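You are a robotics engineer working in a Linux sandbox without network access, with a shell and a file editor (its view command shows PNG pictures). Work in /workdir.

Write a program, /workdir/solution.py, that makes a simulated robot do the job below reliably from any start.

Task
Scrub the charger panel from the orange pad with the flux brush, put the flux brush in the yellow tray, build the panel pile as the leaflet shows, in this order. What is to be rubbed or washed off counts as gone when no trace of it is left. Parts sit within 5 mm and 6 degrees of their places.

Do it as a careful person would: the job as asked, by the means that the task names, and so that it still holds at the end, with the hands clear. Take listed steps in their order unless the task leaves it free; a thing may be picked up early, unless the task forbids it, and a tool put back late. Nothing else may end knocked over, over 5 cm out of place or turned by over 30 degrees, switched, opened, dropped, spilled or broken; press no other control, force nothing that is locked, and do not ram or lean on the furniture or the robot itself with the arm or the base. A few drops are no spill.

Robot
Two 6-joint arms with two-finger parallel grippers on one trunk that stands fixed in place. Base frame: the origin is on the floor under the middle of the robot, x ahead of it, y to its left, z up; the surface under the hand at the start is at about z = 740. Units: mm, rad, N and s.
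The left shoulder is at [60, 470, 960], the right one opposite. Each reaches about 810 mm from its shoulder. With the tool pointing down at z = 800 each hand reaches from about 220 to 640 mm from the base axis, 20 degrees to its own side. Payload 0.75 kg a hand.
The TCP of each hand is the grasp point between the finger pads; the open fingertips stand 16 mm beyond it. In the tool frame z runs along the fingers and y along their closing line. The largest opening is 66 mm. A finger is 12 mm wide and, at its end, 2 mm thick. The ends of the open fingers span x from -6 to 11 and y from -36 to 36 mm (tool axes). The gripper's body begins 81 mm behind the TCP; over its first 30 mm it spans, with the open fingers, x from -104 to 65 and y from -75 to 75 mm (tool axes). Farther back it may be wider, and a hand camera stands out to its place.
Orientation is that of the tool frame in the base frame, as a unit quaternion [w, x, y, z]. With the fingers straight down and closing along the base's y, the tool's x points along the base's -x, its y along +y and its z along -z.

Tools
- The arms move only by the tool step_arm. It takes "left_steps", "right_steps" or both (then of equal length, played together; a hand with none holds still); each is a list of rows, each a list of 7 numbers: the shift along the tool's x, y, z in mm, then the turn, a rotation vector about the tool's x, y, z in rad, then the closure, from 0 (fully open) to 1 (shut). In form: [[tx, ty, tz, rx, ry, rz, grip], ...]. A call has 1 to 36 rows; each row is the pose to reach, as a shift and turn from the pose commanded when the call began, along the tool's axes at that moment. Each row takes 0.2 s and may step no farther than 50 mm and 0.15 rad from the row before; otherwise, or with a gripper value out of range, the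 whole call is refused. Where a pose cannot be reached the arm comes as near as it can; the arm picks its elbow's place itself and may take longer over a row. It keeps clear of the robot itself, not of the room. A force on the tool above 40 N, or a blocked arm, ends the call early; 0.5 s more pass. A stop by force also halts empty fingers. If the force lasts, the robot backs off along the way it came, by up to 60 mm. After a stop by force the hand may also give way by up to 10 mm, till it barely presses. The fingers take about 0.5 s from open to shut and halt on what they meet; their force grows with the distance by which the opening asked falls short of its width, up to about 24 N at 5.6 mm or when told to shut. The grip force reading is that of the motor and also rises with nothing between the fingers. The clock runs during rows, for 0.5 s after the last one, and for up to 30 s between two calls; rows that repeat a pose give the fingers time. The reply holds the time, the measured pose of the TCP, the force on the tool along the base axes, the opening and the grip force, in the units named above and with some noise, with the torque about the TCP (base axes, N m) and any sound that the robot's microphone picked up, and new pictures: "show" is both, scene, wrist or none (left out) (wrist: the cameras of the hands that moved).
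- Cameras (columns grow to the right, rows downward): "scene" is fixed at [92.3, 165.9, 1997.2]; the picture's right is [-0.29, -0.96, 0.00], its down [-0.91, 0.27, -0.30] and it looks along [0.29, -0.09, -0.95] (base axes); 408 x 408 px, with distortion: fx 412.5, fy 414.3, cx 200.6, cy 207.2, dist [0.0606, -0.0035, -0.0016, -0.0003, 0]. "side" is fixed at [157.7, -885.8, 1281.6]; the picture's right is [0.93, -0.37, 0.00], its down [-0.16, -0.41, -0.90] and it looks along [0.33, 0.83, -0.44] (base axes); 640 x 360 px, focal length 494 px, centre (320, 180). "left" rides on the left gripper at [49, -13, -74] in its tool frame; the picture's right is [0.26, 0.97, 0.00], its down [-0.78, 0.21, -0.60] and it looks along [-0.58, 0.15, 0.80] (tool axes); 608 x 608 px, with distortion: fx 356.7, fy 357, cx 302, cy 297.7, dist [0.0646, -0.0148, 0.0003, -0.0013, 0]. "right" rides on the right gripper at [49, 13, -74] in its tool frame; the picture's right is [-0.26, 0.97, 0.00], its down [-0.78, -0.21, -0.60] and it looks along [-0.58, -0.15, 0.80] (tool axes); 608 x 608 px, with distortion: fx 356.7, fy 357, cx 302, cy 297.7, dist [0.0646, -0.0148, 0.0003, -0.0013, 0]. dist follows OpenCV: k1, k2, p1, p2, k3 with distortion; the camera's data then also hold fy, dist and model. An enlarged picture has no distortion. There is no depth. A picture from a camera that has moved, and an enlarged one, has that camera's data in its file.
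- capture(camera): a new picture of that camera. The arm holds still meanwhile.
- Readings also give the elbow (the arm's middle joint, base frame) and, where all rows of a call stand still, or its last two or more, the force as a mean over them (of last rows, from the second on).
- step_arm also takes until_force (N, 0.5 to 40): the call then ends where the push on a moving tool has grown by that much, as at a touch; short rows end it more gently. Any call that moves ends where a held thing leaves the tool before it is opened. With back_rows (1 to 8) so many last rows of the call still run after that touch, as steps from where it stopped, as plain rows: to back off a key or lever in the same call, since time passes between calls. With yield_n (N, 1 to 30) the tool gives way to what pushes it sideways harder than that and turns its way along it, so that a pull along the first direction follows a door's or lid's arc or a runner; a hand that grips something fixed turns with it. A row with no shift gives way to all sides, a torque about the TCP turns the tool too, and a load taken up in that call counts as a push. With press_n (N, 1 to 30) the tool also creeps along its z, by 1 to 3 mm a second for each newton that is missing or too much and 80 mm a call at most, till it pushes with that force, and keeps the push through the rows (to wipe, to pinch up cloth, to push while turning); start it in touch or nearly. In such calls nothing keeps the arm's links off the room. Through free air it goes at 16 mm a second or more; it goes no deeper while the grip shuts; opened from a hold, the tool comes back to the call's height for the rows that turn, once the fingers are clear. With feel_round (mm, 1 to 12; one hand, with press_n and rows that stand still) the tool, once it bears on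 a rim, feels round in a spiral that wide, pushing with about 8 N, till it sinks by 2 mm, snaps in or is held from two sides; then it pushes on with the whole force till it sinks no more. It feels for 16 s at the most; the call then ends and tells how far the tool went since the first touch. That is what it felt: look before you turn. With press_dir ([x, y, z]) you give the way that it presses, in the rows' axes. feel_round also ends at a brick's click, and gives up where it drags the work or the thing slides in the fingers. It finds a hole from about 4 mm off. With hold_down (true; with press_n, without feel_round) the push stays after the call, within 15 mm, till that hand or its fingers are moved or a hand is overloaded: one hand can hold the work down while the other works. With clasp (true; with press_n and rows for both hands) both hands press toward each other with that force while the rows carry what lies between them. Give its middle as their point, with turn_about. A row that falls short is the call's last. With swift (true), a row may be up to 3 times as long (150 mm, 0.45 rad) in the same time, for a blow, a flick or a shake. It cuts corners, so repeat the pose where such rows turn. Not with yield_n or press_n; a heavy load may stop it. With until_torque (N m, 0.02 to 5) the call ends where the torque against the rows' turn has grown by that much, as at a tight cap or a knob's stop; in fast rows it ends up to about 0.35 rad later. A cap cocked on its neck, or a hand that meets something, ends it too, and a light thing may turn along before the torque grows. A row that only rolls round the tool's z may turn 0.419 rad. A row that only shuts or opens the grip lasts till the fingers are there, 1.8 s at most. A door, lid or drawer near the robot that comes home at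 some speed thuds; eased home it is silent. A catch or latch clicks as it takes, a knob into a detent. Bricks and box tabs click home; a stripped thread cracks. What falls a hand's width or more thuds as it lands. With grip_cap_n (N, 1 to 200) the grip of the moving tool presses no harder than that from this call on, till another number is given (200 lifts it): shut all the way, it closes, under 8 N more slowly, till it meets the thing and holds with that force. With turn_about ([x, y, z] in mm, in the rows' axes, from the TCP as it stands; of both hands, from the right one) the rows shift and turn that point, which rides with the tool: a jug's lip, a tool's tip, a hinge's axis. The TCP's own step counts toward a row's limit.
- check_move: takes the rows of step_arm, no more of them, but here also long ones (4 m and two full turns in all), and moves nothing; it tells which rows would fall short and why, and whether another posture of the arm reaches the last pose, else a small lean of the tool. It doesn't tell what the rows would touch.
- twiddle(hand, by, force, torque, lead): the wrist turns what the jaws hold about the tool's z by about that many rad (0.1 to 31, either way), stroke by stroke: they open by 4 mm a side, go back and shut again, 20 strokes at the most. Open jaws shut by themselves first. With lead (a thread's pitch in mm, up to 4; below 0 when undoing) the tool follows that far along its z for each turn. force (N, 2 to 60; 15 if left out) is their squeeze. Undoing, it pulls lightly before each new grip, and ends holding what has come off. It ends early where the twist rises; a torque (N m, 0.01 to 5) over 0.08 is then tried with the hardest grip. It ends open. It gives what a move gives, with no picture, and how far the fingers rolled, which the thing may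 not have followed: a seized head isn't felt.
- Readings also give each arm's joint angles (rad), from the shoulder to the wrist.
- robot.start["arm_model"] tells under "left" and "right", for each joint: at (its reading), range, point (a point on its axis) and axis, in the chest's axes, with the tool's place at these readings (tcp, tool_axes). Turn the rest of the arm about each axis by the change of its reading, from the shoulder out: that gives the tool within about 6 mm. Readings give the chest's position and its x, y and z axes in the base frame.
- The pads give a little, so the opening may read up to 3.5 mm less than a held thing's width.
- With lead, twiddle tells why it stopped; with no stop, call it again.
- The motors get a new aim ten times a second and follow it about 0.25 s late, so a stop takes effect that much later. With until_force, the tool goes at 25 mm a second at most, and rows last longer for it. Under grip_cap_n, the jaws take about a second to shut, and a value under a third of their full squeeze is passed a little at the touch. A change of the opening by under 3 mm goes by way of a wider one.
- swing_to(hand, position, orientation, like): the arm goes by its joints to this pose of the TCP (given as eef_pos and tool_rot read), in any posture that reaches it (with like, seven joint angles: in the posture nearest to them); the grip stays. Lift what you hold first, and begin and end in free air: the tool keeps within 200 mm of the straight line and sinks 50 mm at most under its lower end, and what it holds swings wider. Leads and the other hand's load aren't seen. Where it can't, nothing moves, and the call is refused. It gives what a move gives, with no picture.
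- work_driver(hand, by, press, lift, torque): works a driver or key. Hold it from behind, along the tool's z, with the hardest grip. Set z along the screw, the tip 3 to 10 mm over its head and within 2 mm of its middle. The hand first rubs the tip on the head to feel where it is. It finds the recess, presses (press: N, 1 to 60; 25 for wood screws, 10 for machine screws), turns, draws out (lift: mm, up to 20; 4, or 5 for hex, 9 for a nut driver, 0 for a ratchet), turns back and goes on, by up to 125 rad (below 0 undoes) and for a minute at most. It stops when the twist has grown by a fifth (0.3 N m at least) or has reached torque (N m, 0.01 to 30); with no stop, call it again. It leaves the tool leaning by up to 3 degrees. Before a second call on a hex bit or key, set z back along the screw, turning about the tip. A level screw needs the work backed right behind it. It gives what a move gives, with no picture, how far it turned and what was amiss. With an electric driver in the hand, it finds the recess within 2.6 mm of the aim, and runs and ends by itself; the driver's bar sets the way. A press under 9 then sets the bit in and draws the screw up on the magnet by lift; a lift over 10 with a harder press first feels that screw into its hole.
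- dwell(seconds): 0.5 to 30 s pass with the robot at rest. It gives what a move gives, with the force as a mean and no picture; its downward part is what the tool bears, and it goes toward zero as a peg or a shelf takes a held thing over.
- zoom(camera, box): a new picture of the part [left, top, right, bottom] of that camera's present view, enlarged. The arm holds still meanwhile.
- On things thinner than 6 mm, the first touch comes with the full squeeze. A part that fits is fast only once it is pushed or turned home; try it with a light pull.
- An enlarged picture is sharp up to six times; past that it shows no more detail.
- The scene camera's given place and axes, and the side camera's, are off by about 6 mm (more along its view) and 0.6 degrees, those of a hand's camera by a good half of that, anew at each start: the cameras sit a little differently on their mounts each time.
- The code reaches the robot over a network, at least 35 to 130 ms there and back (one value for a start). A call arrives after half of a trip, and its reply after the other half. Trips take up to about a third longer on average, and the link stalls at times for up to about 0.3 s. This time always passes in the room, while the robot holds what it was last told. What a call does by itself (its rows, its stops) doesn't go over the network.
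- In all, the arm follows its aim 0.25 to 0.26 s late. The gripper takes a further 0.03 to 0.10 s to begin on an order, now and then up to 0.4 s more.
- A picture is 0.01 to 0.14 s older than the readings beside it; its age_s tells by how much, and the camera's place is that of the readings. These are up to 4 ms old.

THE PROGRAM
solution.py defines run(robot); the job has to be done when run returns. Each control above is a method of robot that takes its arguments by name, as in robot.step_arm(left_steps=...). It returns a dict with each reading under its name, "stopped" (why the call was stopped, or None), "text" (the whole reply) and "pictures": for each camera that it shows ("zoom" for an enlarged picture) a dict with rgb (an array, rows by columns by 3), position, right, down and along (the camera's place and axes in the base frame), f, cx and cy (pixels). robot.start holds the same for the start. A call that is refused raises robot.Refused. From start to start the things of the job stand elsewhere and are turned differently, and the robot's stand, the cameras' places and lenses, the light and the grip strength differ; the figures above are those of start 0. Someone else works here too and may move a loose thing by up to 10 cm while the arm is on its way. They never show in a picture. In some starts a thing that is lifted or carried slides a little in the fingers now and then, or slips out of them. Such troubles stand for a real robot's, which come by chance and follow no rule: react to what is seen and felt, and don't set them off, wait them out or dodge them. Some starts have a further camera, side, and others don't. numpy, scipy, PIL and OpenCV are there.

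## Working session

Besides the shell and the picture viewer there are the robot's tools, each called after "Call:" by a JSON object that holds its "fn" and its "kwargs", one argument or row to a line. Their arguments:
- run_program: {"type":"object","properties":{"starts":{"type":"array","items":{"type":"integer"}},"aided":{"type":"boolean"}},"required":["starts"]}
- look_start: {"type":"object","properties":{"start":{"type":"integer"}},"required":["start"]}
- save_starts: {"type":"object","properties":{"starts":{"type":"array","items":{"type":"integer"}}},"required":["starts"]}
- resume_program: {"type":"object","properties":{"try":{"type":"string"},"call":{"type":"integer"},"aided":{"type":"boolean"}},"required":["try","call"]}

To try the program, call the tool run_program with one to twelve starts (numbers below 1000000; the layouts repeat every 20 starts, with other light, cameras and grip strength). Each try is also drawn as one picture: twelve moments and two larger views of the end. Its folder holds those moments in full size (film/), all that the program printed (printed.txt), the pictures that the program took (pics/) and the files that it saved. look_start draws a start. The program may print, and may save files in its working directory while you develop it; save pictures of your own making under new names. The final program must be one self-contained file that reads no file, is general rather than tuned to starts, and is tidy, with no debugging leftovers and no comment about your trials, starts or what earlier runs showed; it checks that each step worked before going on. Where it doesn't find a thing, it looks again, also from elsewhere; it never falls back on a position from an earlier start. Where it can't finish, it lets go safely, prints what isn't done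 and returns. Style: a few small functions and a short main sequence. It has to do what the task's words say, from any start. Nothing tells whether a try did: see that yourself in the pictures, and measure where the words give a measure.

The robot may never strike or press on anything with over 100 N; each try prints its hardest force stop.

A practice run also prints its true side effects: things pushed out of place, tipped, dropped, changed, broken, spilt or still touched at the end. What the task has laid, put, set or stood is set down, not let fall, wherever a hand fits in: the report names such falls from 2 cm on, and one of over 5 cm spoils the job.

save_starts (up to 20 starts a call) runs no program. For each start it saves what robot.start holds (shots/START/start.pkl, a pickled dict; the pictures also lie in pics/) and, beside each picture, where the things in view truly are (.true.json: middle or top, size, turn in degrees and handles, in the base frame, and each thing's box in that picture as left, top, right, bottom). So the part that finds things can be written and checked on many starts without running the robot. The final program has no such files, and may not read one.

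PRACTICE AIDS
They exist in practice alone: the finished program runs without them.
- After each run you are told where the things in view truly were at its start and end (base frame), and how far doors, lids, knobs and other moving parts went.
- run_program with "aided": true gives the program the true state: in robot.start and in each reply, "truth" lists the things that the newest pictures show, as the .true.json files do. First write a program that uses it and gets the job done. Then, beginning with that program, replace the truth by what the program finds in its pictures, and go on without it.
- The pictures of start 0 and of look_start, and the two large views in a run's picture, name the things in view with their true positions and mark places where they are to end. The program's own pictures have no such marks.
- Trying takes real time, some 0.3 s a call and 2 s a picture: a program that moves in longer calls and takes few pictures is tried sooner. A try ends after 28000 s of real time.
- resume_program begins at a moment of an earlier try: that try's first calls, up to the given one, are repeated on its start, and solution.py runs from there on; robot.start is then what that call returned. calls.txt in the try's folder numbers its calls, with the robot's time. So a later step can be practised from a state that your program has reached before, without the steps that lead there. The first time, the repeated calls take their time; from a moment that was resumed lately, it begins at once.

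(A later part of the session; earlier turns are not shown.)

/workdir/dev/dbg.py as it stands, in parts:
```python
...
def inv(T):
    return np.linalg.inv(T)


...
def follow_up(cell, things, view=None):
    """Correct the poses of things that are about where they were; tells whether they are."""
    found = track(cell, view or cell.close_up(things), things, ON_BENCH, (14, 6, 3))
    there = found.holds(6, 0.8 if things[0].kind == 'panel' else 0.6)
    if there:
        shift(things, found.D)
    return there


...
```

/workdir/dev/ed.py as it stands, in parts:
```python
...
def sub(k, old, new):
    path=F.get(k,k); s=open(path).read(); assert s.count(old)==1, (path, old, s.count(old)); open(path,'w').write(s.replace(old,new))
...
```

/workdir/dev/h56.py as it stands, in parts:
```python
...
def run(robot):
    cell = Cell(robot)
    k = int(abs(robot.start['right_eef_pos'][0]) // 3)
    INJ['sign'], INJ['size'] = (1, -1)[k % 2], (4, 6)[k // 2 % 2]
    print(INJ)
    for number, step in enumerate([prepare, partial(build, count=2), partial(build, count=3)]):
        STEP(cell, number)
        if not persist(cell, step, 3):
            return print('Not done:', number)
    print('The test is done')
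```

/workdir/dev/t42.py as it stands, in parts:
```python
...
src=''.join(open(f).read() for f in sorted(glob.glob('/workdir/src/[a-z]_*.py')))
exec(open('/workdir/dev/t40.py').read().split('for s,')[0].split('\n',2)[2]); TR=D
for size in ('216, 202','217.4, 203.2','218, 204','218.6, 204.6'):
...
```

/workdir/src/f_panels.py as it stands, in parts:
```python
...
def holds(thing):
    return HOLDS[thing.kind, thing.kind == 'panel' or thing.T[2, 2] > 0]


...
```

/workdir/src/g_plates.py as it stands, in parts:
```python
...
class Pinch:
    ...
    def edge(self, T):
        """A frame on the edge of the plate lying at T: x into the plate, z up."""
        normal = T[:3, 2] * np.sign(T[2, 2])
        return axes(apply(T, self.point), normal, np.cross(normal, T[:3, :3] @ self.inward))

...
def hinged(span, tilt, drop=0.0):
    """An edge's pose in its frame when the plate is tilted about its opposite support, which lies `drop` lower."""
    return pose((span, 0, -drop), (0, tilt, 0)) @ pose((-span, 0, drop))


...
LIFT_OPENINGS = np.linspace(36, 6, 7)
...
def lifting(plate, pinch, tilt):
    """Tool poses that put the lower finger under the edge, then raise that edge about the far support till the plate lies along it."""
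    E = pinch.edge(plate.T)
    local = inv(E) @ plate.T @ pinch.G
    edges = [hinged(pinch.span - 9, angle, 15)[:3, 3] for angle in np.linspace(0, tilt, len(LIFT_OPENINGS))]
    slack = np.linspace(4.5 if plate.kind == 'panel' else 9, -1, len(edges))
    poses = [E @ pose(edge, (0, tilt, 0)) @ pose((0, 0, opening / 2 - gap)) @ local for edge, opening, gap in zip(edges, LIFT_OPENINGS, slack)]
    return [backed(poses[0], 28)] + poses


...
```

View /tmp/m.png

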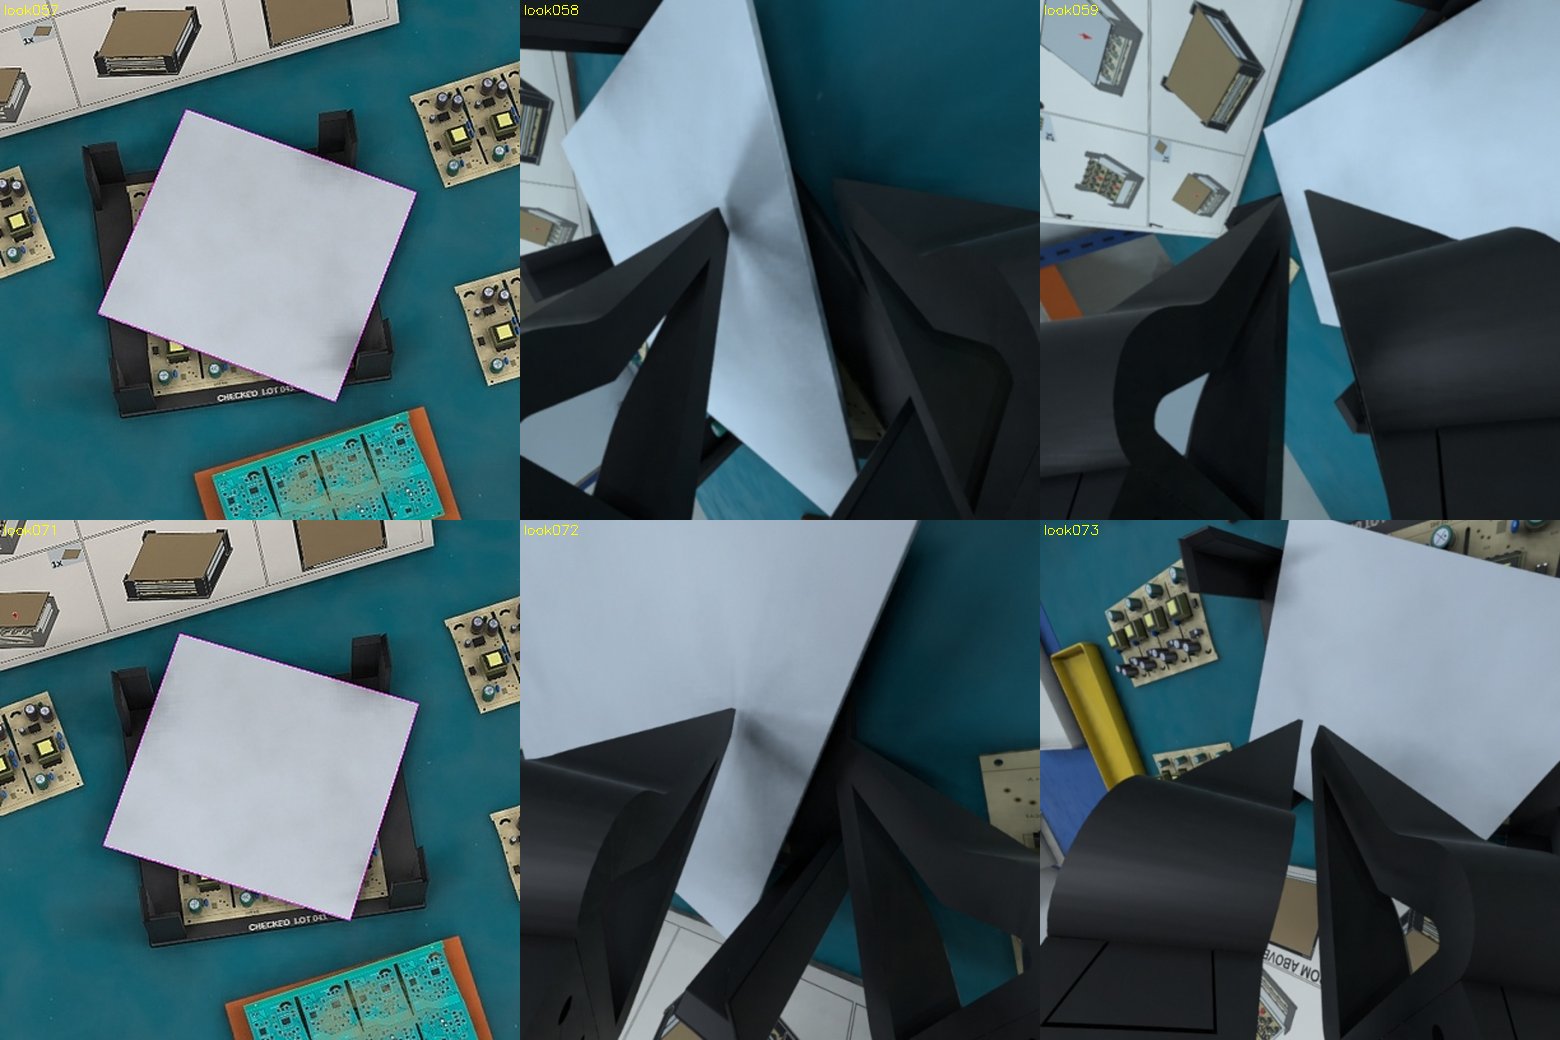

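```bash
cd /workdir; python - <<'EOF'
import sys
sys.path.insert(0,'/workdir/dev')
from ed import *
sub('g', '''    """Tool poses that put the lower finger under the edge, then raise that edge about the far support till the plate lies along it."""
    E = pinch.edge(plate.T)
    local = inv(E) @ plate.T @ pinch.G
    edges = [hinged(pinch.span - 9, angle, 15)[:3, 3] for angle in np.linspace(0, tilt, len(LIFT_OPENINGS))]
    slack = np.linspace(4.5 if plate.kind == 'panel' else 9, -1, len(edges))
''', '''    """Tool poses that put the lower finger under the edge, then raise that edge about the far support till the plate lies along it.
    A sheet's place is known less well: the finger passes its edge farther off, and then slides in under it."""
    E = pinch.edge(plate.T)
    local = inv(E) @ plate.T @ pinch.G
    first_gap, slide, easing = (4.5, 0, 1) if plate.kind == 'panel' else (9, 12, 2)
    edges = [hinged(pinch.span - 9, tilt * part ** easing, 15)[:3, 3] + (slide * (part > 0), 0, 0) for part in np.linspace(0, 1, len(LIFT_OPENINGS))]
    slack = np.linspace(first_gap, -1, len(edges))
''')
sub('e', '''    there = found.holds(6, 0.8 if things[0].kind == 'panel' else 0.6)
''', '''    there = found.holds(6, 0.6 if things[0] in cell.pile else {'panel': 0.8, 'separator': 0.8, 'cover': 0.7}.get(things[0].kind, 0.6))
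''')
EOF
sed -i 's/persist(cell, step, 3)/persist(cell, step, 4)/' dev/h56.py
grep -n "class Thing" -B2 -A8 src/b_models.py | head -30
cat dev/debug.py dev/h56.py > /tmp/h.py; ./build.sh /tmp/h.py; python -c "import solution" && rm -f debug.txt
```

```text
16-
17-@dataclass(eq=False)
18:class Thing:
19-    kind: str
20-    T: np.ndarray
21-    doubted: np.ndarray = None     # its pose when a picture last seemed to show it gone
22-    fallen: bool = False           # it lies on other things or leans on them
23-    aim_off: np.ndarray = 0        # how far beside its place it was last aimed
24-
25-    @property
26-    def model(self):
```

Call:
{"fn": "run_program", "kwargs": {
  "starts": [102,105,103,106],
  "aided": true
}}

```text
start 102: the program ran to its end; ended at 470 s after 272 calls; force stops 0; side effects: none; picture: runs/057_start102/film.png
truly, at the start (base frame, mm): flux brush middle [251.0, -192.0, 747.0], turned 90.0 degrees; charger panel middle [286.0, 70.0, 754.0], turned 94.0 degrees; yellow tray top [493.0, -335.0, 744.0], turned -90.0 degrees; panel carrier middle [480.0, 93.0, 778.0], turned -96.0 degrees; charger panel middle [390.0, -156.0, 749.0], turned -88.0 degrees; charger panel middle [563.0, -167.0, 749.0], turned -85.0 degrees; separator sheet middle [547.0, 447.0, 838.0], turned 5.0 degrees; charger panel middle [275.0, 306.0, 749.0], turned -102.0 degrees; charger panel middle [419.0, 322.0, 749.0], turned -104.0 degrees; separator sheet middle [544.0, 487.0, 838.0], turned 5.0 degrees; charger panel middle [565.0, 318.0, 749.0], turned -82.0 degrees; cardboard cover middle [540.0, 530.0, 838.0], turned 5.0 degrees; yellow tray middle [493.0, -335.0, 750.0], turned -90.0 degrees; orange pad middle [286.0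, 70.0, 742.0], turned -88.0 degrees; bottom right small parts cabinet drawer middle [815.0, -196.0, 1079.0], slid to 0.0 (shut 0.0, open 125.0); bottom third small parts cabinet drawer middle [815.0, -99.0, 1079.0], slid to 0.0 (shut 0.0, open 125.0)
truly, at the end (base frame, mm): flux brush middle [251.0, -192.0, 747.0], turned 90.0 degrees; charger panel middle [286.0, 70.0, 754.0], turned 94.0 degrees; yellow tray top [493.0, -335.0, 744.0], turned -90.0 degrees; panel carrier middle [480.0, 93.0, 778.0], turned -96.0 degrees; charger panel middle [390.0, -156.0, 749.0], turned -88.0 degrees; charger panel middle [563.0, -167.0, 749.0], turned -85.0 degrees; separator sheet middle [487.0, 83.0, 792.0], turned -103.0 degrees; charger panel middle [526.0, 88.0, 755.0], turned -96.0 degrees; charger panel middle [433.0, 98.0, 755.0], turned -96.0 degrees; separator sheet middle [544.0, 487.0, 838.0], turned 5.0 degrees; charger panel middle [565.0, 318.0, 749.0], turned -82.0 degrees; cardboard cover middle [540.0, 530.0, 838.0], turned 5.0 degrees
truly, parts that move: bottom right small parts cabinet drawer slides from 0 (shut) to 125 (open) mm: 0 at the start, 0 to 0 on the way, 0 at the end; bottom third small parts cabinet drawer slides from 0 (shut) to 125 (open) mm: 0 at the start, 0 to 0 on the way, 0 at the end; third right small parts cabinet drawer slides from 0 (shut) to 125 (open) mm: 0 at the start, 0 to 0 on the way, 0 at the end; bottom left small parts cabinet drawer slides from 0 (shut) to 125 (open) mm: 0 at the start, 0 to 0 on the way, 0 at the end
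Trouble: the panel is not where it was.
Trouble: the carrier is not where it was.
Trouble: the carrier is not where it was.
The carrier was not found again.
Trouble: the fingers missed the separator.
Trouble: the fingers missed the separator.
Not done: 2

start 105: the program ran to its end; ended at 376 s after 210 calls; force stops 0; side effects: none; picture: runs/057_start105/film.png
truly, at the start (base frame, mm): flux brush middle [257.0, -167.0, 747.0], turned 90.0 degrees; charger panel middle [290.0, 104.0, 754.0], turned 79.0 degrees; yellow tray top [465.0, -352.0, 744.0], turned -88.0 degrees; panel carrier middle [500.0, 104.0, 778.0], turned -93.0 degrees; charger panel middle [374.0, -134.0, 749.0], turned -100.0 degrees; charger panel middle [525.0, -119.0, 749.0], turned -101.0 degrees; separator sheet middle [503.0, 449.0, 838.0], turned 4.0 degrees; charger panel middle [279.0, 440.0, 749.0], turned -85.0 degrees; charger panel middle [415.0, 331.0, 749.0], turned -92.0 degrees; separator sheet middle [500.0, 489.0, 838.0], turned 4.0 degrees; charger panel middle [541.0, 324.0, 749.0], turned -93.0 degrees; cardboard cover middle [497.0, 533.0, 838.0], turned 4.0 degrees; orange pad middle [290.0, 104.0, 742.0], turned -103.0 degrees; yellow tray middle [465.0, -352.0, 750.0], turned -88.0 degrees; sheet holder middle [500.0, 493.0, 762.0], turned -86.0 degrees
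truly, at the end (base frame, mm): flux brush middle [257.0, -167.0, 747.0], turned 90.0 degrees; charger panel middle [290.0, 104.0, 754.0], turned 79.0 degrees; yellow tray top [465.0, -352.0, 744.0], turned -88.0 degrees; panel carrier middle [500.0, 104.0, 778.0], turned -93.0 degrees; charger panel middle [374.0, -134.0, 749.0], turned -100.0 degrees; charger panel middle [525.0, -119.0, 749.0], turned -101.0 degrees; separator sheet middle [507.0, 108.0, 792.0], turned -87.0 degrees; charger panel middle [545.0, 100.0, 755.0], turned -93.0 degrees; charger panel middle [454.0, 105.0, 755.0], turned -93.0 degrees; separator sheet middle [500.0, 489.0, 838.0], turned 4.0 degrees; charger panel middle [541.0, 324.0, 749.0], turned -93.0 degrees; cardboard cover middle [497.0, 533.0, 838.0], turned 4.0 degrees
truly, parts that move: bottom third small parts cabinet drawer slides from 0 (shut) to 125 (open) mm: 0 at the start, 0 to 0 on the way, 0 at the end; bottom right small parts cabinet drawer slides from 0 (shut) to 125 (open) mm: 0 at the start, 0 to 0 on the way, 0 at the end; third right small parts cabinet drawer slides from 0 (shut) to 125 (open) mm: 0 at the start, 0 to 0 on the way, 0 at the end; bottom left small parts cabinet drawer slides from 0 (shut) to 125 (open) mm: 0 at the start, 0 to 0 on the way, 0 at the end; bottom second small parts cabinet drawer slides from 0 (shut) to 125 (open) mm: 0 at the start, 0 to 0 on the way, 0 at the end
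Trouble: the carrier is not where it was.
Trouble: the separator is not where it was.
Trouble: the fingers missed the separator.
Trouble: the fingers missed the separator.
Not done: 2

start 103: the program ran to its end; ended at 439 s after 252 calls; force stops 0; side effects: none; picture: runs/057_start103/film.png
truly, at the start (base frame, mm): flux brush middle [369.0, -303.0, 747.0], turned 103.0 degrees; charger panel middle [385.0, -81.0, 754.0], turned 88.0 degrees; yellow tray top [621.0, -478.0, 744.0], turned -74.0 degrees; panel carrier middle [584.0, -54.0, 778.0], turned -90.0 degrees; charger panel middle [520.0, -286.0, 749.0], turned -93.0 degrees; charger panel middle [660.0, -270.0, 749.0], turned -74.0 degrees; separator sheet middle [469.0, 282.0, 838.0], turned -1.0 degrees; charger panel middle [374.0, 152.0, 749.0], turned -106.0 degrees; charger panel middle [514.0, 173.0, 749.0], turned -91.0 degrees; separator sheet middle [470.0, 322.0, 838.0], turned -1.0 degrees; charger panel middle [686.0, 168.0, 749.0], turned -100.0 degrees; cardboard cover middle [470.0, 366.0, 838.0], turned -1.0 degrees; orange pad middle [385.0, -81.0, 742.0], turned -94.0 degrees; sheet holder middle [470.0, 326.0, 762.0], turned -91.0 degrees
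truly, at the end (base frame, mm): flux brush middle [369.0, -303.0, 747.0], turned 103.0 degrees; charger panel middle [385.0, -81.0, 754.0], turned 88.0 degrees; yellow tray top [621.0, -478.0, 744.0], turned -74.0 degrees; panel carrier middle [584.0, -54.0, 778.0], turned -90.0 degrees; charger panel middle [539.0, -52.0, 755.0], turned -90.0 degrees; charger panel middle [630.0, -53.0, 755.0], turned -89.0 degrees; separator sheet middle [585.0, -60.0, 790.0], turned -97.0 degrees; charger panel middle [374.0, 152.0, 749.0], turned -106.0 degrees; charger panel middle [514.0, 173.0, 749.0], turned -91.0 degrees; separator sheet middle [470.0, 322.0, 838.0], turned -1.0 degrees; charger panel middle [686.0, 168.0, 749.0], turned -100.0 degrees; cardboard cover middle [470.0, 366.0, 838.0], turned -1.0 degrees
truly, parts that move: bottom right small parts cabinet drawer slides from 0 (shut) to 125 (open) mm: 0 at the start, 0 to 0 on the way, 0 at the end; bottom third small parts cabinet drawer slides from 0 (shut) to 125 (open) mm: 0 at the start, 0 to 0 on the way, 0 at the end; bottom second small parts cabinet drawer slides from 0 (shut) to 125 (open) mm: 0 at the start, 0 to 0 on the way, 0 at the end; bottom left small parts cabinet drawer slides from 0 (shut) to 125 (open) mm: 0 at the start, 0 to 0 on the way, 0 at the end
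Trouble: the carrier is not where it was.
Trouble: the fingers missed the separator.
Trouble: the fingers missed the separator.
Trouble: the fingers missed the separator.
Not done: 2

start 106: the program ran to its end; ended at 428 s after 239 calls; force stops 0; side effects: pile sheet is still touched; picture: runs/057_start106/film.png
truly, at the start (base frame, mm): flux brush middle [357.0, -217.0, 747.0], turned 90.0 degrees; charger panel middle [389.0, 27.0, 754.0], turned 87.0 degrees; yellow tray top [496.0, -392.0, 744.0], turned -93.0 degrees; panel carrier middle [589.0, 41.0, 778.0], turned 104.0 degrees; charger panel middle [460.0, -189.0, 749.0], turned -82.0 degrees; charger panel middle [645.0, -213.0, 749.0], turned -79.0 degrees; separator sheet middle [473.0, 387.0, 838.0], turned 1.0 degrees; charger panel middle [375.0, 223.0, 749.0], turned -92.0 degrees; charger panel middle [509.0, 273.0, 749.0], turned -94.0 degrees; separator sheet middle [472.0, 427.0, 838.0], turned 1.0 degrees; charger panel middle [637.0, 277.0, 749.0], turned -94.0 degrees; cardboard cover middle [471.0, 471.0, 838.0], turned 1.0 degrees; orange pad middle [389.0, 27.0, 742.0], turned -95.0 degrees
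truly, at the end (base frame, mm): flux brush middle [357.0, -217.0, 747.0], turned 90.0 degrees; charger panel middle [389.0, 27.0, 754.0], turned 87.0 degrees; yellow tray top [496.0, -392.0, 744.0], turned -93.0 degrees; panel carrier middle [589.0, 41.0, 778.0], turned 104.0 degrees; charger panel middle [482.0, -175.0, 749.0], turned 121.0 degrees; charger panel middle [645.0, -213.0, 749.0], turned -79.0 degrees; separator sheet middle [8.0, 321.0, 959.0], turned -69.0 degrees; charger panel middle [633.0, 50.0, 755.0], turned 104.0 degrees; charger panel middle [545.0, 30.0, 755.0], turned 104.0 degrees; separator sheet middle [472.0, 427.0, 838.0], turned 1.0 degrees; charger panel middle [637.0, 277.0, 749.0], turned -94.0 degrees; cardboard cover middle [471.0, 471.0, 838.0], turned 1.0 degrees
truly, parts that move: bottom right small parts cabinet drawer slides from 0 (shut) to 125 (open) mm: 0 at the start, 0 to 0 on the way, 0 at the end; bottom third small parts cabinet drawer slides from 0 (shut) to 125 (open) mm: 0 at the start, 0 to 0 on the way, 0 at the end; bottom left small parts cabinet drawer slides from 0 (shut) to 125 (open) mm: 0 at the start, 0 to 0 on the way, 0 at the end
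Trouble: the panel is not where it was.
Trouble: the left arm cannot reach.
Trouble: the left arm cannot reach.
Trouble: the left arm cannot reach.
Trouble: the left arm cannot reach.
Trouble: the left arm cannot reach.
Not done: 2
```

```bash
cd /workdir; for s in 102 105 103 106; do echo "=== $s"; sed -n '/^aimed 2/,$p' runs/057_start$s/debug.txt | grep -v "^down\|^snap\| holder \| tray \| pad \| panel \| brush \|^above\|^low\|^free" | cut -c1-180 | head -48; done
```

```text
=== 102
aimed 2 [ 3.3 -1.   1.1 -0.6 -0.1  3.4]
INJ error
look 61 carrier 12/23 [ 0.7 -0.5  0.  -0.  -0.  -0. ]
look 62 carrier 12/17 [10.9 -8.5 -1.4  1.5  0.4 -1.7]
look 63 separator 17/31 [ -2.3 -10.3   0.4  -2.5   0.   -6.3]
caught? 17 31 26.705189683363212 1.6 4.0
caught True
look 65 carrier 24/46 [ 0.5 -0.2 -0.   0.  -0.   0.1]
Trouble: the carrier is not where it was.
look 66 carrier 24/46 [ 0.5 -0.3 -0.   0.  -0.   0.1]
look 75 separator 12/31 [-0.3 -3.4  0.  -0.   0.  -0.6]
look 76 carrier 10/46 [0. 0. 0. 0. 0. 0.]
look 77 carrier 9/46 [0. 0. 0. 0. 0. 0.]
look 78 carrier 10/35 [0. 0. 0. 0. 0. 0.]
look 79 carrier 13/46 [0. 0. 0. 0. 0. 0.]
look 80 carrier 5/46 [0. 0. 0. 0. 0. 0.]
look 81 carrier 5/46 [0. 0. 0. 0. 0. 0.]
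look 82 carrier 2/46 [0. 0. 0. 0. 0. 0.]
look 83 carrier 0/46 [0. 0. 0. 0. 0. 0.]
look 84 carrier 12/46 [0. 0. 0. 0. 0. 0.]
look 85 carrier 9/46 [0. 0. 0. 0. 0. 0.]
look 86 carrier 1/46 [0. 0. 0. 0. 0. 0.]
look 87 carrier 0/46 [0. 0. 0. 0. 0. 0.]
look 88 carrier 0/46 [0. 0. 0. 0. 0. 0.]
The carrier was not found again.
look 89 separator 12/31 [-0.3 -3.4  0.  -0.   0.  -0.7]
look 90 separator 18/34 [0. 0. 0. 0. 0. 0.]
look 91 separator 28/34 [0. 0. 0. 0. 0. 0.]
fallen 0.96 [470.58  84.89 835.21] 47.428965351611 752.2228897894793
left Pinch(point=(10, -93, 0), inward=(0, 1, 0), span=172, sink=2, angle=np.float64(0.0), side=1) 0.0 20.0 28.0
under t=377 off [ 0.9  0.9  0.4 -0.   0.3  0.1] F [-8.8, 2.7, 5.1]
risen t=379 off [ 0.2  2.1 -2.6  0.4  0.4 -0. ] F [-9.8, 1.7, 5.8]
width 0.0
Trouble: the fingers missed the separator.
look 94 carrier 26/31 [ 0.5 -0.2 -0.  -0.  -0.   0. ]
look 103 separator 27/34 [-0.  0. -0.  0. -0. -0.]
look 104 separator 19/34 [0. 0. 0. 0. 0. 0.]
look 105 separator 20/34 [0. 0. 0. 0. 0. 0.]
fallen 0.94 [462.13  87.31 828.13] 57.489131016860235 735.818482571852
look 106 separator 12/34 [0. 0. 0. 0. 0. 0.]
look 107 separator 20/34 [0. 0. 0. 0. 0. 0.]
fallen 0.94 [498.55  78.02 849.27] 29.30826490549652 792.5910628290246
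look 108 separator 8/34 [0. 0. 0. 0. 0. 0.]
look 109 separator 15/34 [0. 0. 0. 0. 0. 0.]
fallen 0.88 [466.45  36.48 838.71] 16.353055219947564 801.8641339407338
look 110 separator 8/34 [0. 0. 0. 0. 0. 0.]
look 111 separator 32/34 [0. 0. 0. 0. 0. 0.]
fallen 0.63 [ 360.81 -460.03  898.84] 10.231740643902103 875.2257633592462
=== 105
aimed 2 [-1.5 -2.2 -0.5 -0.3  0.6  1.1]
INJ error
look 47 carrier 11/19 [ 0.5  0.2 -0.   0.   0.   0.2]
look 48 carrier 5/10 [-9.2 -0.2 -1.2  0.1  0.3 -0.5]
look 49 separator 21/31 [-0.5  4.9  0.5 -0.2 -0.1  3.6]
caught? 21 31 8.75584411311959 1.2 3.8
caught True
look 51 carrier 26/37 [ 0.3 -0.2  0.  -0.   0.  -0. ]
off carrier [ 0.  0.  0.  0.  0. -0.]
look 52 separator 16/30 [-1.1  1.8  0.   0.   0.   3. ]
Trouble: the separator is not where it was.
look 53 carrier 26/37 [ 0. -0.  0. -0.  0.  0.]
look 62 separator 16/30 [-1.   1.8  0.   0.   0.   2.9]
look 63 separator 16/29 [0. 0. 0. 0. 0. 0.]
look 64 separator 29/34 [0. 0. 0. 0. 0. 0.]
fallen 0.95 [478.56 111.73 881.72] 8.63824710125784 860.5744694263434
left Pinch(point=(-100, 5, 0), inward=(1, 0, 0), span=180, sink=2, angle=np.float64(0.0), side=1) 0.0 20.0 28.0
under t=324 off [ 0.   0.4  1.  -0.1 -0.1  0.3] F [-4.1, 8.3, 5.1]
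risen t=326 off [-0.5  0.4  1.2  0.3 -0.2 -0. ] F [-3.1, 8.0, 4.3]
width 0.0
Trouble: the fingers missed the separator.
look 67 carrier 31/33 [ 0.   0.3 -0.   0.  -0.   0. ]
look 76 separator 28/34 [-0.  -0.2 -0.   0.1 -0.  -0.2]
left Pinch(point=(-100, 5, 0), inward=(1, 0, 0), span=180, sink=2, angle=np.float64(0.0), side=1) 0.0 20.0 28.0
under t=362 off [-0.6 -0.3 -0.5  0.   0.   0.1] F [-4.1, 8.4, 4.8]
risen t=364 off [-1.  -1.3  0.9  0.  -0.1  0. ] F [-0.9, 5.3, 5.0]
width 0.0
Trouble: the fingers missed the separator.
look 79 carrier 31/34 [ 0.  0. -0.  0. -0.  0.]
look 88 separator 28/34 [-0.1  0.  -0.  -0.   0.   0. ]
Not done: 2
=== 103
aimed 2 [-2.  -6.4 -0.4 -0.  -0.1 -2. ]
INJ error
look 38 carrier 22/23 [ 1.4 -0.9 -0.   0.  -0.  -0. ]
look 39 separator 19/33 [ 16.2 -15.4  -5.2  -2.3  -0.1  -4.6]
caught? 19 33 38.3620125606442 1.3 2.5
caught True
look 41 carrier 24/46 [ 1.2 -0.9 -0.   0.   0.   0.1]
Trouble: the carrier is not where it was.
look 42 carrier 24/46 [ 1.3 -0.9 -0.   0.   0.   0.1]
look 51 separator 17/30 [ 10.7 -11.1  -0.   -0.    0.    1.4]
look 52 carrier 10/46 [0. 0. 0. 0. 0. 0.]
look 53 carrier 14/46 [0. 0. 0. 0. 0. 0.]
look 54 carrier 9/46 [0. 0. 0. 0. 0. 0.]
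look 55 carrier 16/45 [0. 0. 0. 0. 0. 0.]
look 56 carrier 13/20 [0. 0. 0. 0. 0. 0.]
look 57 separator 16/34 [-12.5   9.9  -0.   -0.   -0.    0.2]
look 58 separator 13/34 [0. 0. 0. 0. 0. 0.]
look 59 separator 31/34 [0. 0. 0. 0. 0. 0.]
fallen 0.6 [534.29 -43.94 874.98] 37.13052827869066 804.6331484310508
left Pinch(point=(100, 30, 0), inward=(-1, 0, 0), span=180, sink=2, angle=np.float64(-0.3490658503988659), side=1) 0.4363323129985824 14.999999999999998 22.0
under t=325 off [ 0.8 -0.1  1.3 -0.3  0.  -0.1] F [-10.4, 5.6, 4.5]
risen t=329 off [ 0.7 -0.5  2.4 -0.4  0.3 -0. ] F [11.6, -6.0, -5.9]
width 0.0
Trouble: the fingers missed the separator.
look 62 carrier 12/20 [ 0.4  0.4  0.  -0.  -0.  -0.2]
look 71 separator 31/34 [ 0. -0.  0. -0.  0.  0.]
left Pinch(point=(100, 30, 0), inward=(-1, 0, 0), span=180, sink=2, angle=np.float64(-0.3490658503988659), side=1) 0.4363323129985824 14.999999999999998 22.0
under t=372 off [-1.3 -0.5 -0.4 -0.2  0.1 -0.5] F [-11.2, 6.3, 4.7]
risen t=376 off [-0.3 -0.9  1.3 -0.5  0.3 -0.2] F [13.8, -7.7, -6.5]
width 0.0
Trouble: the fingers missed the separator.
look 74 carrier 10/19 [10.6  8.7  0.  -0.  -0.   0. ]
look 83 separator 31/34 [-0.  0. -0.  0. -0. -0.]
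look 84 carrier 5/20 [0. 0. 0. 0. 0. 0.]
look 85 carrier 5/25 [0. 0. 0. 0. 0. 0.]
look 86 carrier 13/16 [0. 0. 0. 0. 0. 0.]
right Pinch(point=(-100, 5, 0), inward=(1, 0, 0), span=180, sink=2, angle=np.float64(0.0), side=1) 0.0 14.999999999999998 22.0
under t=423 off [ 0.2  0.3 -2.1 -0.1 -0.1  0. ] F [-12.2, -4.2, 5.0]
risen t=425 off [ 0.1 -0.3 -2.4 -0.1  0.1  0.1] F [-11.2, -2.6, 5.0]
width 0.1
Trouble: the fingers missed the separator.
look 89 carrier 8/9 [-1.1  2.7 -0.  -0.   0.   1.6]
look 98 separator 31/34 [-0.   0.1 -0.  -0.   0.   0.1]
Not done: 2
=== 106
```

```bash
cd /workdir; sed -n '/===== step 1/,$p' runs/057_start106/debug.txt | grep -v "^down\|^snap\| holder \| tray \| pad \| brush \|^above\|^low\|^free\|   then\|^landed\|^over" | cut -c1-170 | grep -v "panel 79/79\|panel 59/59" | head -70; echo; sed -n '/===== step 1/,/===== step 2/p' runs/057_start102/debug.txt | grep -B6 -A3 "Trouble" | cut -c1-170; sed -n 95,282p src/d_arm.py
```

```text
===== step 1 t=123.5 calls=47 cpu=43 wall=09:25:44
next stack [515.9 267.5 740.   -0.   -0.   -1.7] ['left', 18, '']
aim off [ 0. -0.  0.]
look 12 panel 56/61 [-0.6 -0.9  1.3 -0.   0.3 -0. ]
look 13 panel 7/40 [ 0.1 -1.2 -3.5  1.3 -1.1 -1. ]
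look 14 panel 7/31 [-15.    5.7  -3.1   0.1  -0.3  14. ]
Trouble: the panel is not where it was.
look 15 carrier 40/46 [ 0.  -0.  -0.   0.   0.  -1.5]
look 23 panel 4/79 [ 4.8 -2.6 -0.  -0.   0.   0.8]
next stack [485.4 268.9 740.   -0.   -0.   -1.7] ['left', 18, '']
aim off [ 0. -0.  0.]
look 27 panel 56/61 [-1.6 -0.6  0.5  0.1  0.4 -0. ]
look 28 panel 33/36 [ 1.5  0.8  1.2  0.3 -0.1 -0. ]
width 15.7
look 29 panel 20/22 [ 0.9 -0.5 -1.9 -1.1  0.5  0.1]
look 30 carrier 30/33 [ 0.2  0.4 -0.   0.   0.   0.1]
look 31 panel 20/23 [ 0.8 -0.2  0.8 -0.9  0.1  0.8]
look 32 panel 29/29 [-0.6  2.7 -0.   0.   0.  -0.1]
look 33 panel 29/29 [-0.8 -0.9 -0.   0.   0.  -0.1]
look 34 carrier 39/46 [ 0. -0. -0.  0.  0.  0.]
off carrier [-0. -0.  0. -0. -0.  0.]
off panel [ 0.32 45.5   6.    0.    0.    0.18]
   TRUE carrier [589.0, 41.0, 778.0] 104.0 [('char', [-0.0, 45.4, 15.0], 0.0, 0)]
next move [ 459.1 -194.4  740.     0.     0.    -1.4] ['right', 3, '']
look 36 panel 73/73 [ 0.3 -2.2 -0.2 -0.  -0.1  0. ]
look 37 panel 42/43 [ 0.4  0.2  0.3 -0.2 -0.4  0.1]
width 22.9
look 38 panel 33/35 [ 3.3 -0.4  0.1  0.  -0.3  0.4]
look 39 panel 33/35 [-0.  -0.   0.1  0.2  0.1 -0. ]
look 40 panel 18/18 [ 0.2 -0.9 -0.   0.   0.  -0.1]
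look 41 panel 18/18 [ 0.1 -0.2 -0.   0.   0.  -0. ]
look 42 carrier 40/46 [ 0.  0. -0.  0.  0.  0.]
off carrier [ 0.  0.  0.  0. -0.  0.]
off panel [ 0.32 45.52  6.    0.    0.    0.17]
   TRUE carrier [589.0, 41.0, 778.0] 104.0 [('char', [-0.0, 45.4, 15.0], 0.0, 0)]
next move [381.  219.7 740.   -0.   -0.   -1.6] ['left', 2, '']
look 44 panel 74/75 [-0.  -1.5  0.7  0.1  0.   0.1]
look 45 panel 43/44 [-0.5  0.7 -0.3  0.  -0.3 -0. ]
width 22.6
look 46 panel 24/26 [ 1.3  0.4  0.  -0.4  0.   0.2]
look 47 panel 25/26 [-0.  -0.  -0.   0.1 -0.1  0.1]
look 48 panel 11/11 [ 0.1 -0.1 -0.  -0.  -0.  -0.2]
look 49 panel 10/10 [-0.3  0.1 -0.  -0.   0.  -0.1]
look 50 carrier 40/46 [-0. -0. -0.  0.  0.  0.]
off carrier [ 0.  0.  0.  0. -0.  0.]
off panel [ 0.33 45.5   6.    0.    0.    0.16]
   TRUE carrier [589.0, 41.0, 778.0] 104.0 [('char', [-0.0, 45.4, 15.0], 0.0, 0)]
next stack [420.  210.  740.    0.    0.    2.6] ['left', 22, '']
aim off [ 0. -0.  0.]
look 52 panel 52/55 [ 0.1 -0.   0.5  0.3  0.2  0.1]
look 53 panel 36/37 [ 0.8 -0.1  0.3 -0.  -0.3 -0.2]
width 22.7
look 54 panel 16/17 [ 0.6 -0.5 -0.1  0.3  0.2  0.2]
look 55 carrier 26/30 [-0.4  0.3 -0.   0.   0.   0.1]
look 56 panel 16/19 [-1.2 -0.3  0.3  0.   0.2 -0.7]
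look 57 panel 54/54 [ 0.9 -0.8 -0.   0.   0.   0.7]
look 58 panel 54/54 [-0.1  1.3  0.  -0.   0.   0.1]
look 59 carrier 40/46 [-0. -0. -0.  0.  0. -0.]
off carrier [ 0.  0.  0. -0. -0. -0.]
off panel [ -2.07 -45.41   6.     0.     0.    -0.4 ]
off panel [ 0.31 45.44  6.    0.    0.    0.18]
   TRUE carrier [589.0, 41.0, 778.0] 104.0 [('char', [-1.9, -44.9, 15.0], 0.0, 0), ('char', [-0.0, 45.4, 15.0], 0.0, 0)]
===== step 2 t=391.1 calls=192 cpu=118 wall=09:31:15
left Pinch(point=(-5, 93, 0), inward=(0, -1, 0), span=172, sink=2, angle=np.float64(0.0), side=-1) None 25.0 31.0
look 62 separator 13/13 [ 0.3 -1.4  0.   0.  -0.  -0.5]
at sheet t=402 off [ 1.  -0.5 -0.2 -0.  -0.  -0.1] F [2.5, -0.9, 5.4]
width 1.5
INJ turn
Trouble: the left arm cannot reach.
look 63 carrier 40/46 [ 0. -0. -0.  0.  0.  0.]

===== step 1 t=126.8 calls=48 cpu=46 wall=09:25:43
next stack [278.9 303.5 740.    0.    0.   -1.8] ['left', 6, '']
aim off [ 0. -0.  0.]
look 12 panel 65/65 [ 0.5 -0.4 -0.2  0.4 -0.4  0. ]
look 13 panel 4/30 [ 3.2 -5.1 -2.4 -0.2 -0.1  1. ]
look 14 panel 4/37 [  1.   -2.8 -15.2  -0.6   0.3  -4.5]
Trouble: the panel is not where it was.
look 15 carrier 43/46 [ 0.1 -0.1 -0.   0.   0.  -0.2]
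look 16 holder 79/97 [ 1.2  0.9  0.   0.   0.  -0.2]
look 17 tray 25/27 [-0.  -0.1 -0.   0.   0.  -0.3]
    def __init__(self, cell, hand):
        self.cell, self.hand = cell, hand
        self.errors = np.zeros(12)           # offsets of the six joints and of the camera on its mount
        self.mount = inv(self.read_pose()) @ camera_pose(cell.robot.start['pictures'][hand])
        self.sent = self.read_joints()
        self.bias, self.band = np.zeros(6), FRICTION.copy()
        self.heading = np.zeros(6)
        self.opening, self.width = WIDE, 0.0
        self.held = self.hold = self.in_hand = self.came_from = None

    def reading(self, name):
        return self.cell.reply[f'{self.hand}_{name}']

    def read_pose(self):
        return pose(self.reading('eef_pos'), Rotation.from_quat(np.roll(self.reading('tool_rot'), -1)).as_rotvec())

    def read_joints(self):
        return np.delete(np.array(self.reading('joint angles'), float), 2)

    @property
    def q(self):
        return self.read_joints() + self.errors[:6]

    @property
    def tool(self):
        return forward(self.hand, self.q)

    def camera(self, joints, errors):
        return forward(self.hand, joints + errors[:6]) @ self.mount @ pose(errors[6:9], errors[9:])

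    def balls(self, q, opening=None, load=None, skip=0):
        """The arm as balls (x, y, z, radius) for a stack of joint vectors, without the first `skip` rings of the fingers."""
        fingers = finger_balls(self.opening if opening is None else opening).reshape(4, -1, 4)[:, skip:].reshape(-1, 4)
        local = np.vstack([fingers, body_balls(self.hand)] + ([] if load is None else [level(load, 1.0)]))
        shoulder, elbow, wrist, T = links(self.hand, q)
        points = [np.einsum('nij,pj->npi', T[:, :3, :3], local[:, :3]) + T[:, None, :3, 3]]
        points += [(a + (b - a) * k)[:, None] for a, b in ((wrist, elbow), (elbow, shoulder)) for k in np.arange(6) / 6]
        radii = np.r_[local[:, 3], [36] * 6, [45] * 6]
        return np.dstack([np.hstack(points), np.tile(radii, (len(T), 1))])

    def boxes(self):
        """The arm as it stands, as boxes (frame, low corner, high corner)."""
        shoulder, elbow, wrist, T = (np.squeeze(part) for part in links(self.hand, self.q))
        rings = finger_balls(self.opening).reshape(4, -1, 4).swapaxes(0, 1).reshape(-1, 4)
        parts = np.split(rings, [16, 24]) + np.split(body_balls(self.hand), [36, 38, 43])
        limbs = [(axes(a, b - a, np.cross(wrist - elbow, elbow - shoulder)), (-r, -r, -r), (r, r, np.linalg.norm(b - a) + r))
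                 for a, b, r in ((wrist, elbow, 36), (elbow, shoulder, 45))]
        return limbs + [(T, (part[:, :3] - part[:, 3:]).min(0), (part[:, :3] + part[:, 3:]).max(0)) for part in parts]

    def clearance(self, q, blocks, **how):
        """The least gap to the blocks, of the hand to its own arm and of the wrist to the shoulder's axis, for a stack of joint vectors."""
        balls = self.balls(q, **how)
        hand, own = balls[:, :-14, None], balls[:, None, -10:]
        inner = (np.linalg.norm(hand[..., :3] - own[..., :3], axis=-1) - hand[..., 3] - own[..., 3]).min((1, 2))
        return np.min([gaps(balls, blocks), inner + 15, outreach(np.atleast_2d(q).T) - 65], axis=0)

    def load(self):
        return None if self.held is None else apply(self.in_hand, self.held.shell())

    def send(self, commands, openings):
        """Play joint commands as rows."""
        poses = links(self.hand, commands)[3]
        while len(poses):
            back, rows = inv(forward(self.hand, self.sent)), []
            while len(rows) < min(36, len(poses)) and (not rows or np.linalg.norm(rows[-1][3:6]) < 2.2):
                rows.append([*map(float, twist(back @ poses[len(rows)])), float(1 - openings[len(rows)] / WIDE)])
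            stopped = self.cell.call('step_arm', **{f'{self.hand}_steps': rows})['stopped']
            count = len(rows)
            self.sent, self.opening = commands[count - 1], openings[count - 1]
            if stopped or np.abs(self.read_joints() - self.sent).max() > 0.13:
                self.take_over()
                raise Trouble(f'the {self.hand} arm stopped: {stopped or "it fell short"}')
            poses, commands, openings = poses[count:], commands[count:], openings[count:]

    def take_over(self):
        """Command the place where the arm stands, so that later rows start from a known pose."""
        self.sent, self.heading = self.read_joints() - sag(self.q), np.zeros(6)
        T = forward(self.hand, self.sent)
        self.cell.call('swing_to', hand=self.hand, position=T[:3, 3].tolist(), like=np.insert(self.sent, 2, 0).tolist(),
                       orientation=np.roll(Rotation.from_matrix(T[:3, :3]).as_quat(), 1).tolist())

    def follow(self, path, openings=None, pace=1.0, dead=0.25):
        """Go through joint vectors; each joint's command leads by its sag and its friction."""
        openings = np.broadcast_to(self.opening if openings is None else openings, len(path))
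        commands, grips, turned = [self.sent], [self.opening], self.q
        for q, opening in zip(path, openings):
            going = np.abs(q - turned) * LEVER > dead
            self.heading = np.where(going, np.sign(q - turned), self.heading)
            turned = np.where(going, q, turned)
            commands.append(q - self.errors[:6] - sag(q) + self.bias + self.heading * self.band)
            grips.append(opening)
        commands, poses = np.array(commands), links(self.hand, commands)[3]
        rows = [max(distance(a, b) / 42, np.linalg.norm(twist(inv(a) @ b)[3:]) / 0.115, np.abs(p - q).max() / 0.2, abs(wider) / 40) / pace + 1e-6
                for a, b, p, q, wider in zip(poses, poses[1:], commands, commands[1:], np.diff(grips))]
        clock = np.r_[0, np.cumsum(rows)]
        ticks = np.linspace(0, clock[-1], int(clock[-1]) + 2)[1:]
        ticks = np.r_[ticks, ticks[-1]]
        self.send(np.array([np.interp(ticks, clock, column) for column in commands.T]).T, np.interp(ticks, clock, grips))

    def learn(self):
        """Note how far the command leads each joint that has just come to rest in free air."""
        seen = self.sent - self.read_joints() + sag(self.q)
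        news = np.clip(seen - self.bias - self.heading * self.band, -0.012, 0.012) * np.abs(self.heading)
        self.bias = np.clip(self.bias + 0.55 * news, -0.02, 0.02)
        self.band = np.clip(self.band + 0.15 * news * self.heading, FRICTION / 2, FRICTION * 2)

    def settle(self, q, within=1.0, tries=5):
        for _ in range(tries):
            self.learn()
            off = twist(inv(self.tool) @ forward(self.hand, q))
            if np.linalg.norm(off[:3]) < within and np.linalg.norm(off[3:]) < within * 0.006:
                break
            still = np.abs(q - self.q) * LEVER < 0.4 * within
            self.heading[still] = 0
            self.follow([np.where(still, self.q, q)], dead=0.01)

    def glide(self, *poses, openings=None, pace=0.5, within=None):
        """Move the tool on straight lines; with `within`, correct it till it is that many mm from the last pose."""
        legs = [between(A, B) for A, B in zip((self.tool,) + poses, poses)]
        path = [inverse(self.hand, T, SLACK) for leg in legs for T in leg]
        if any(q is None for q in path) or np.abs(np.diff([self.q] + path, axis=0)).max() > 1:
            raise Trouble(f'the {self.hand} arm cannot reach')
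        if openings is not None:
            openings = np.interp(np.arange(len(path)) + 1, np.cumsum([0] + [len(leg) for leg in legs]), [self.opening, *openings])
        self.follow(path, openings, pace)
        if within:
            self.settle(path[-1], within)

    def grip(self, opening):
        self.send(np.array([self.sent] * 2), [opening] * 2)
        return self.reading('grip_width')

    def route(self, goal, margin=22):
        """Joint vectors on a free way to the goal: straight, else up, across and down, else by way of random postures."""
        blocks, load, start = self.cell.blocks(self, [self.held], PANEL), self.load(), self.q
        ends = np.minimum(self.clearance([start, goal], blocks, load=load) - 2, margin)

        def free(a, b):
            path = joint_line(a, b)
            need = np.minimum(margin, np.minimum(*[gap + np.abs(path - end) @ LEVER / 25 for gap, end in zip(ends, (start, goal))]))
            return all(np.all(self.clearance(path[k::4], blocks, load=load) > need[k::4]) for k in range(min(4, len(path))))

        def plain_ways():
            yield [start, goal]
            poses = links(self.hand, [start, goal])[3]
            for top, inward in itertools.product(poses[:, 2, 3].max() + [5, 30, 60, 100], (0, 40)):
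                yield [start, *(inverse(self.hand, pose((-inward, 0, top - T[2, 3])) @ T) for T in poses), goal]

        def effort(way):
            return (np.abs(np.diff(way, axis=0)) @ LEVER).sum() + (load is not None) * 3 * links(self.hand, way)[3][:, 2, 3].max()

        plain = (way for way in plain_ways() if all(q is not None for q in way) and all(map(free, way, way[1:])))
        trees, rng, ways = ([[start]], [[goal]]), np.random.default_rng(0), list(itertools.islice(plain, 1))
        for attempt in range(0 if ways else 600):
            if ways and attempt > 25:
                break
            via = start + (goal - start) * rng.choice([0, 1, rng.random()]) + [0, -0.2, 0, 0, 0, 0]
            via = np.clip(via + rng.normal(size=6) * [0.4, 0.4, 0.4, 0.6, 0.5, 0.8] * min(1.5, 0.3 + attempt / 60), LOW, HIGH)
            if self.clearance(via, blocks, load=load)[0] < margin:
                continue
            nearest = [[tree[0]] + sorted(tree[1:], key=lambda way: np.abs(way[-1] - via) @ LEVER)[:2] for tree in trees]
            grown = [next((way + [via] for way in near if free(way[-1], via)), None) for near in nearest]
            if all(grown):
                ways.append(grown[0] + grown[1][-2::-1])
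            for tree, way in zip(trees, grown):
                tree += [way] if way else []
        if not ways:
            raise Trouble(f'no free way for the {self.hand} arm')
        way = min(ways, key=effort)
        return np.vstack([joint_line(a, b, 15)[1:] for a, b in zip(way, way[1:])])

    def travel(self, goal, within=None, opening=None):
        """Go to a pose or a joint vector round whatever is in the way."""
        goal = goal if goal.ndim == 1 else inverse(self.hand, goal, SLACK)
        if goal is None:
            raise Trouble(f'the {self.hand} arm cannot reach')
        self.follow(self.route(goal), opening)
        if within:
            self.settle(goal, within)

    def park(self):
        if np.abs(self.q - PARKED).max() > 0.15:
            self.travel(PARKED)


def camera_pose(picture):
    return axes(picture['position'], picture['along'], picture['down'])
```

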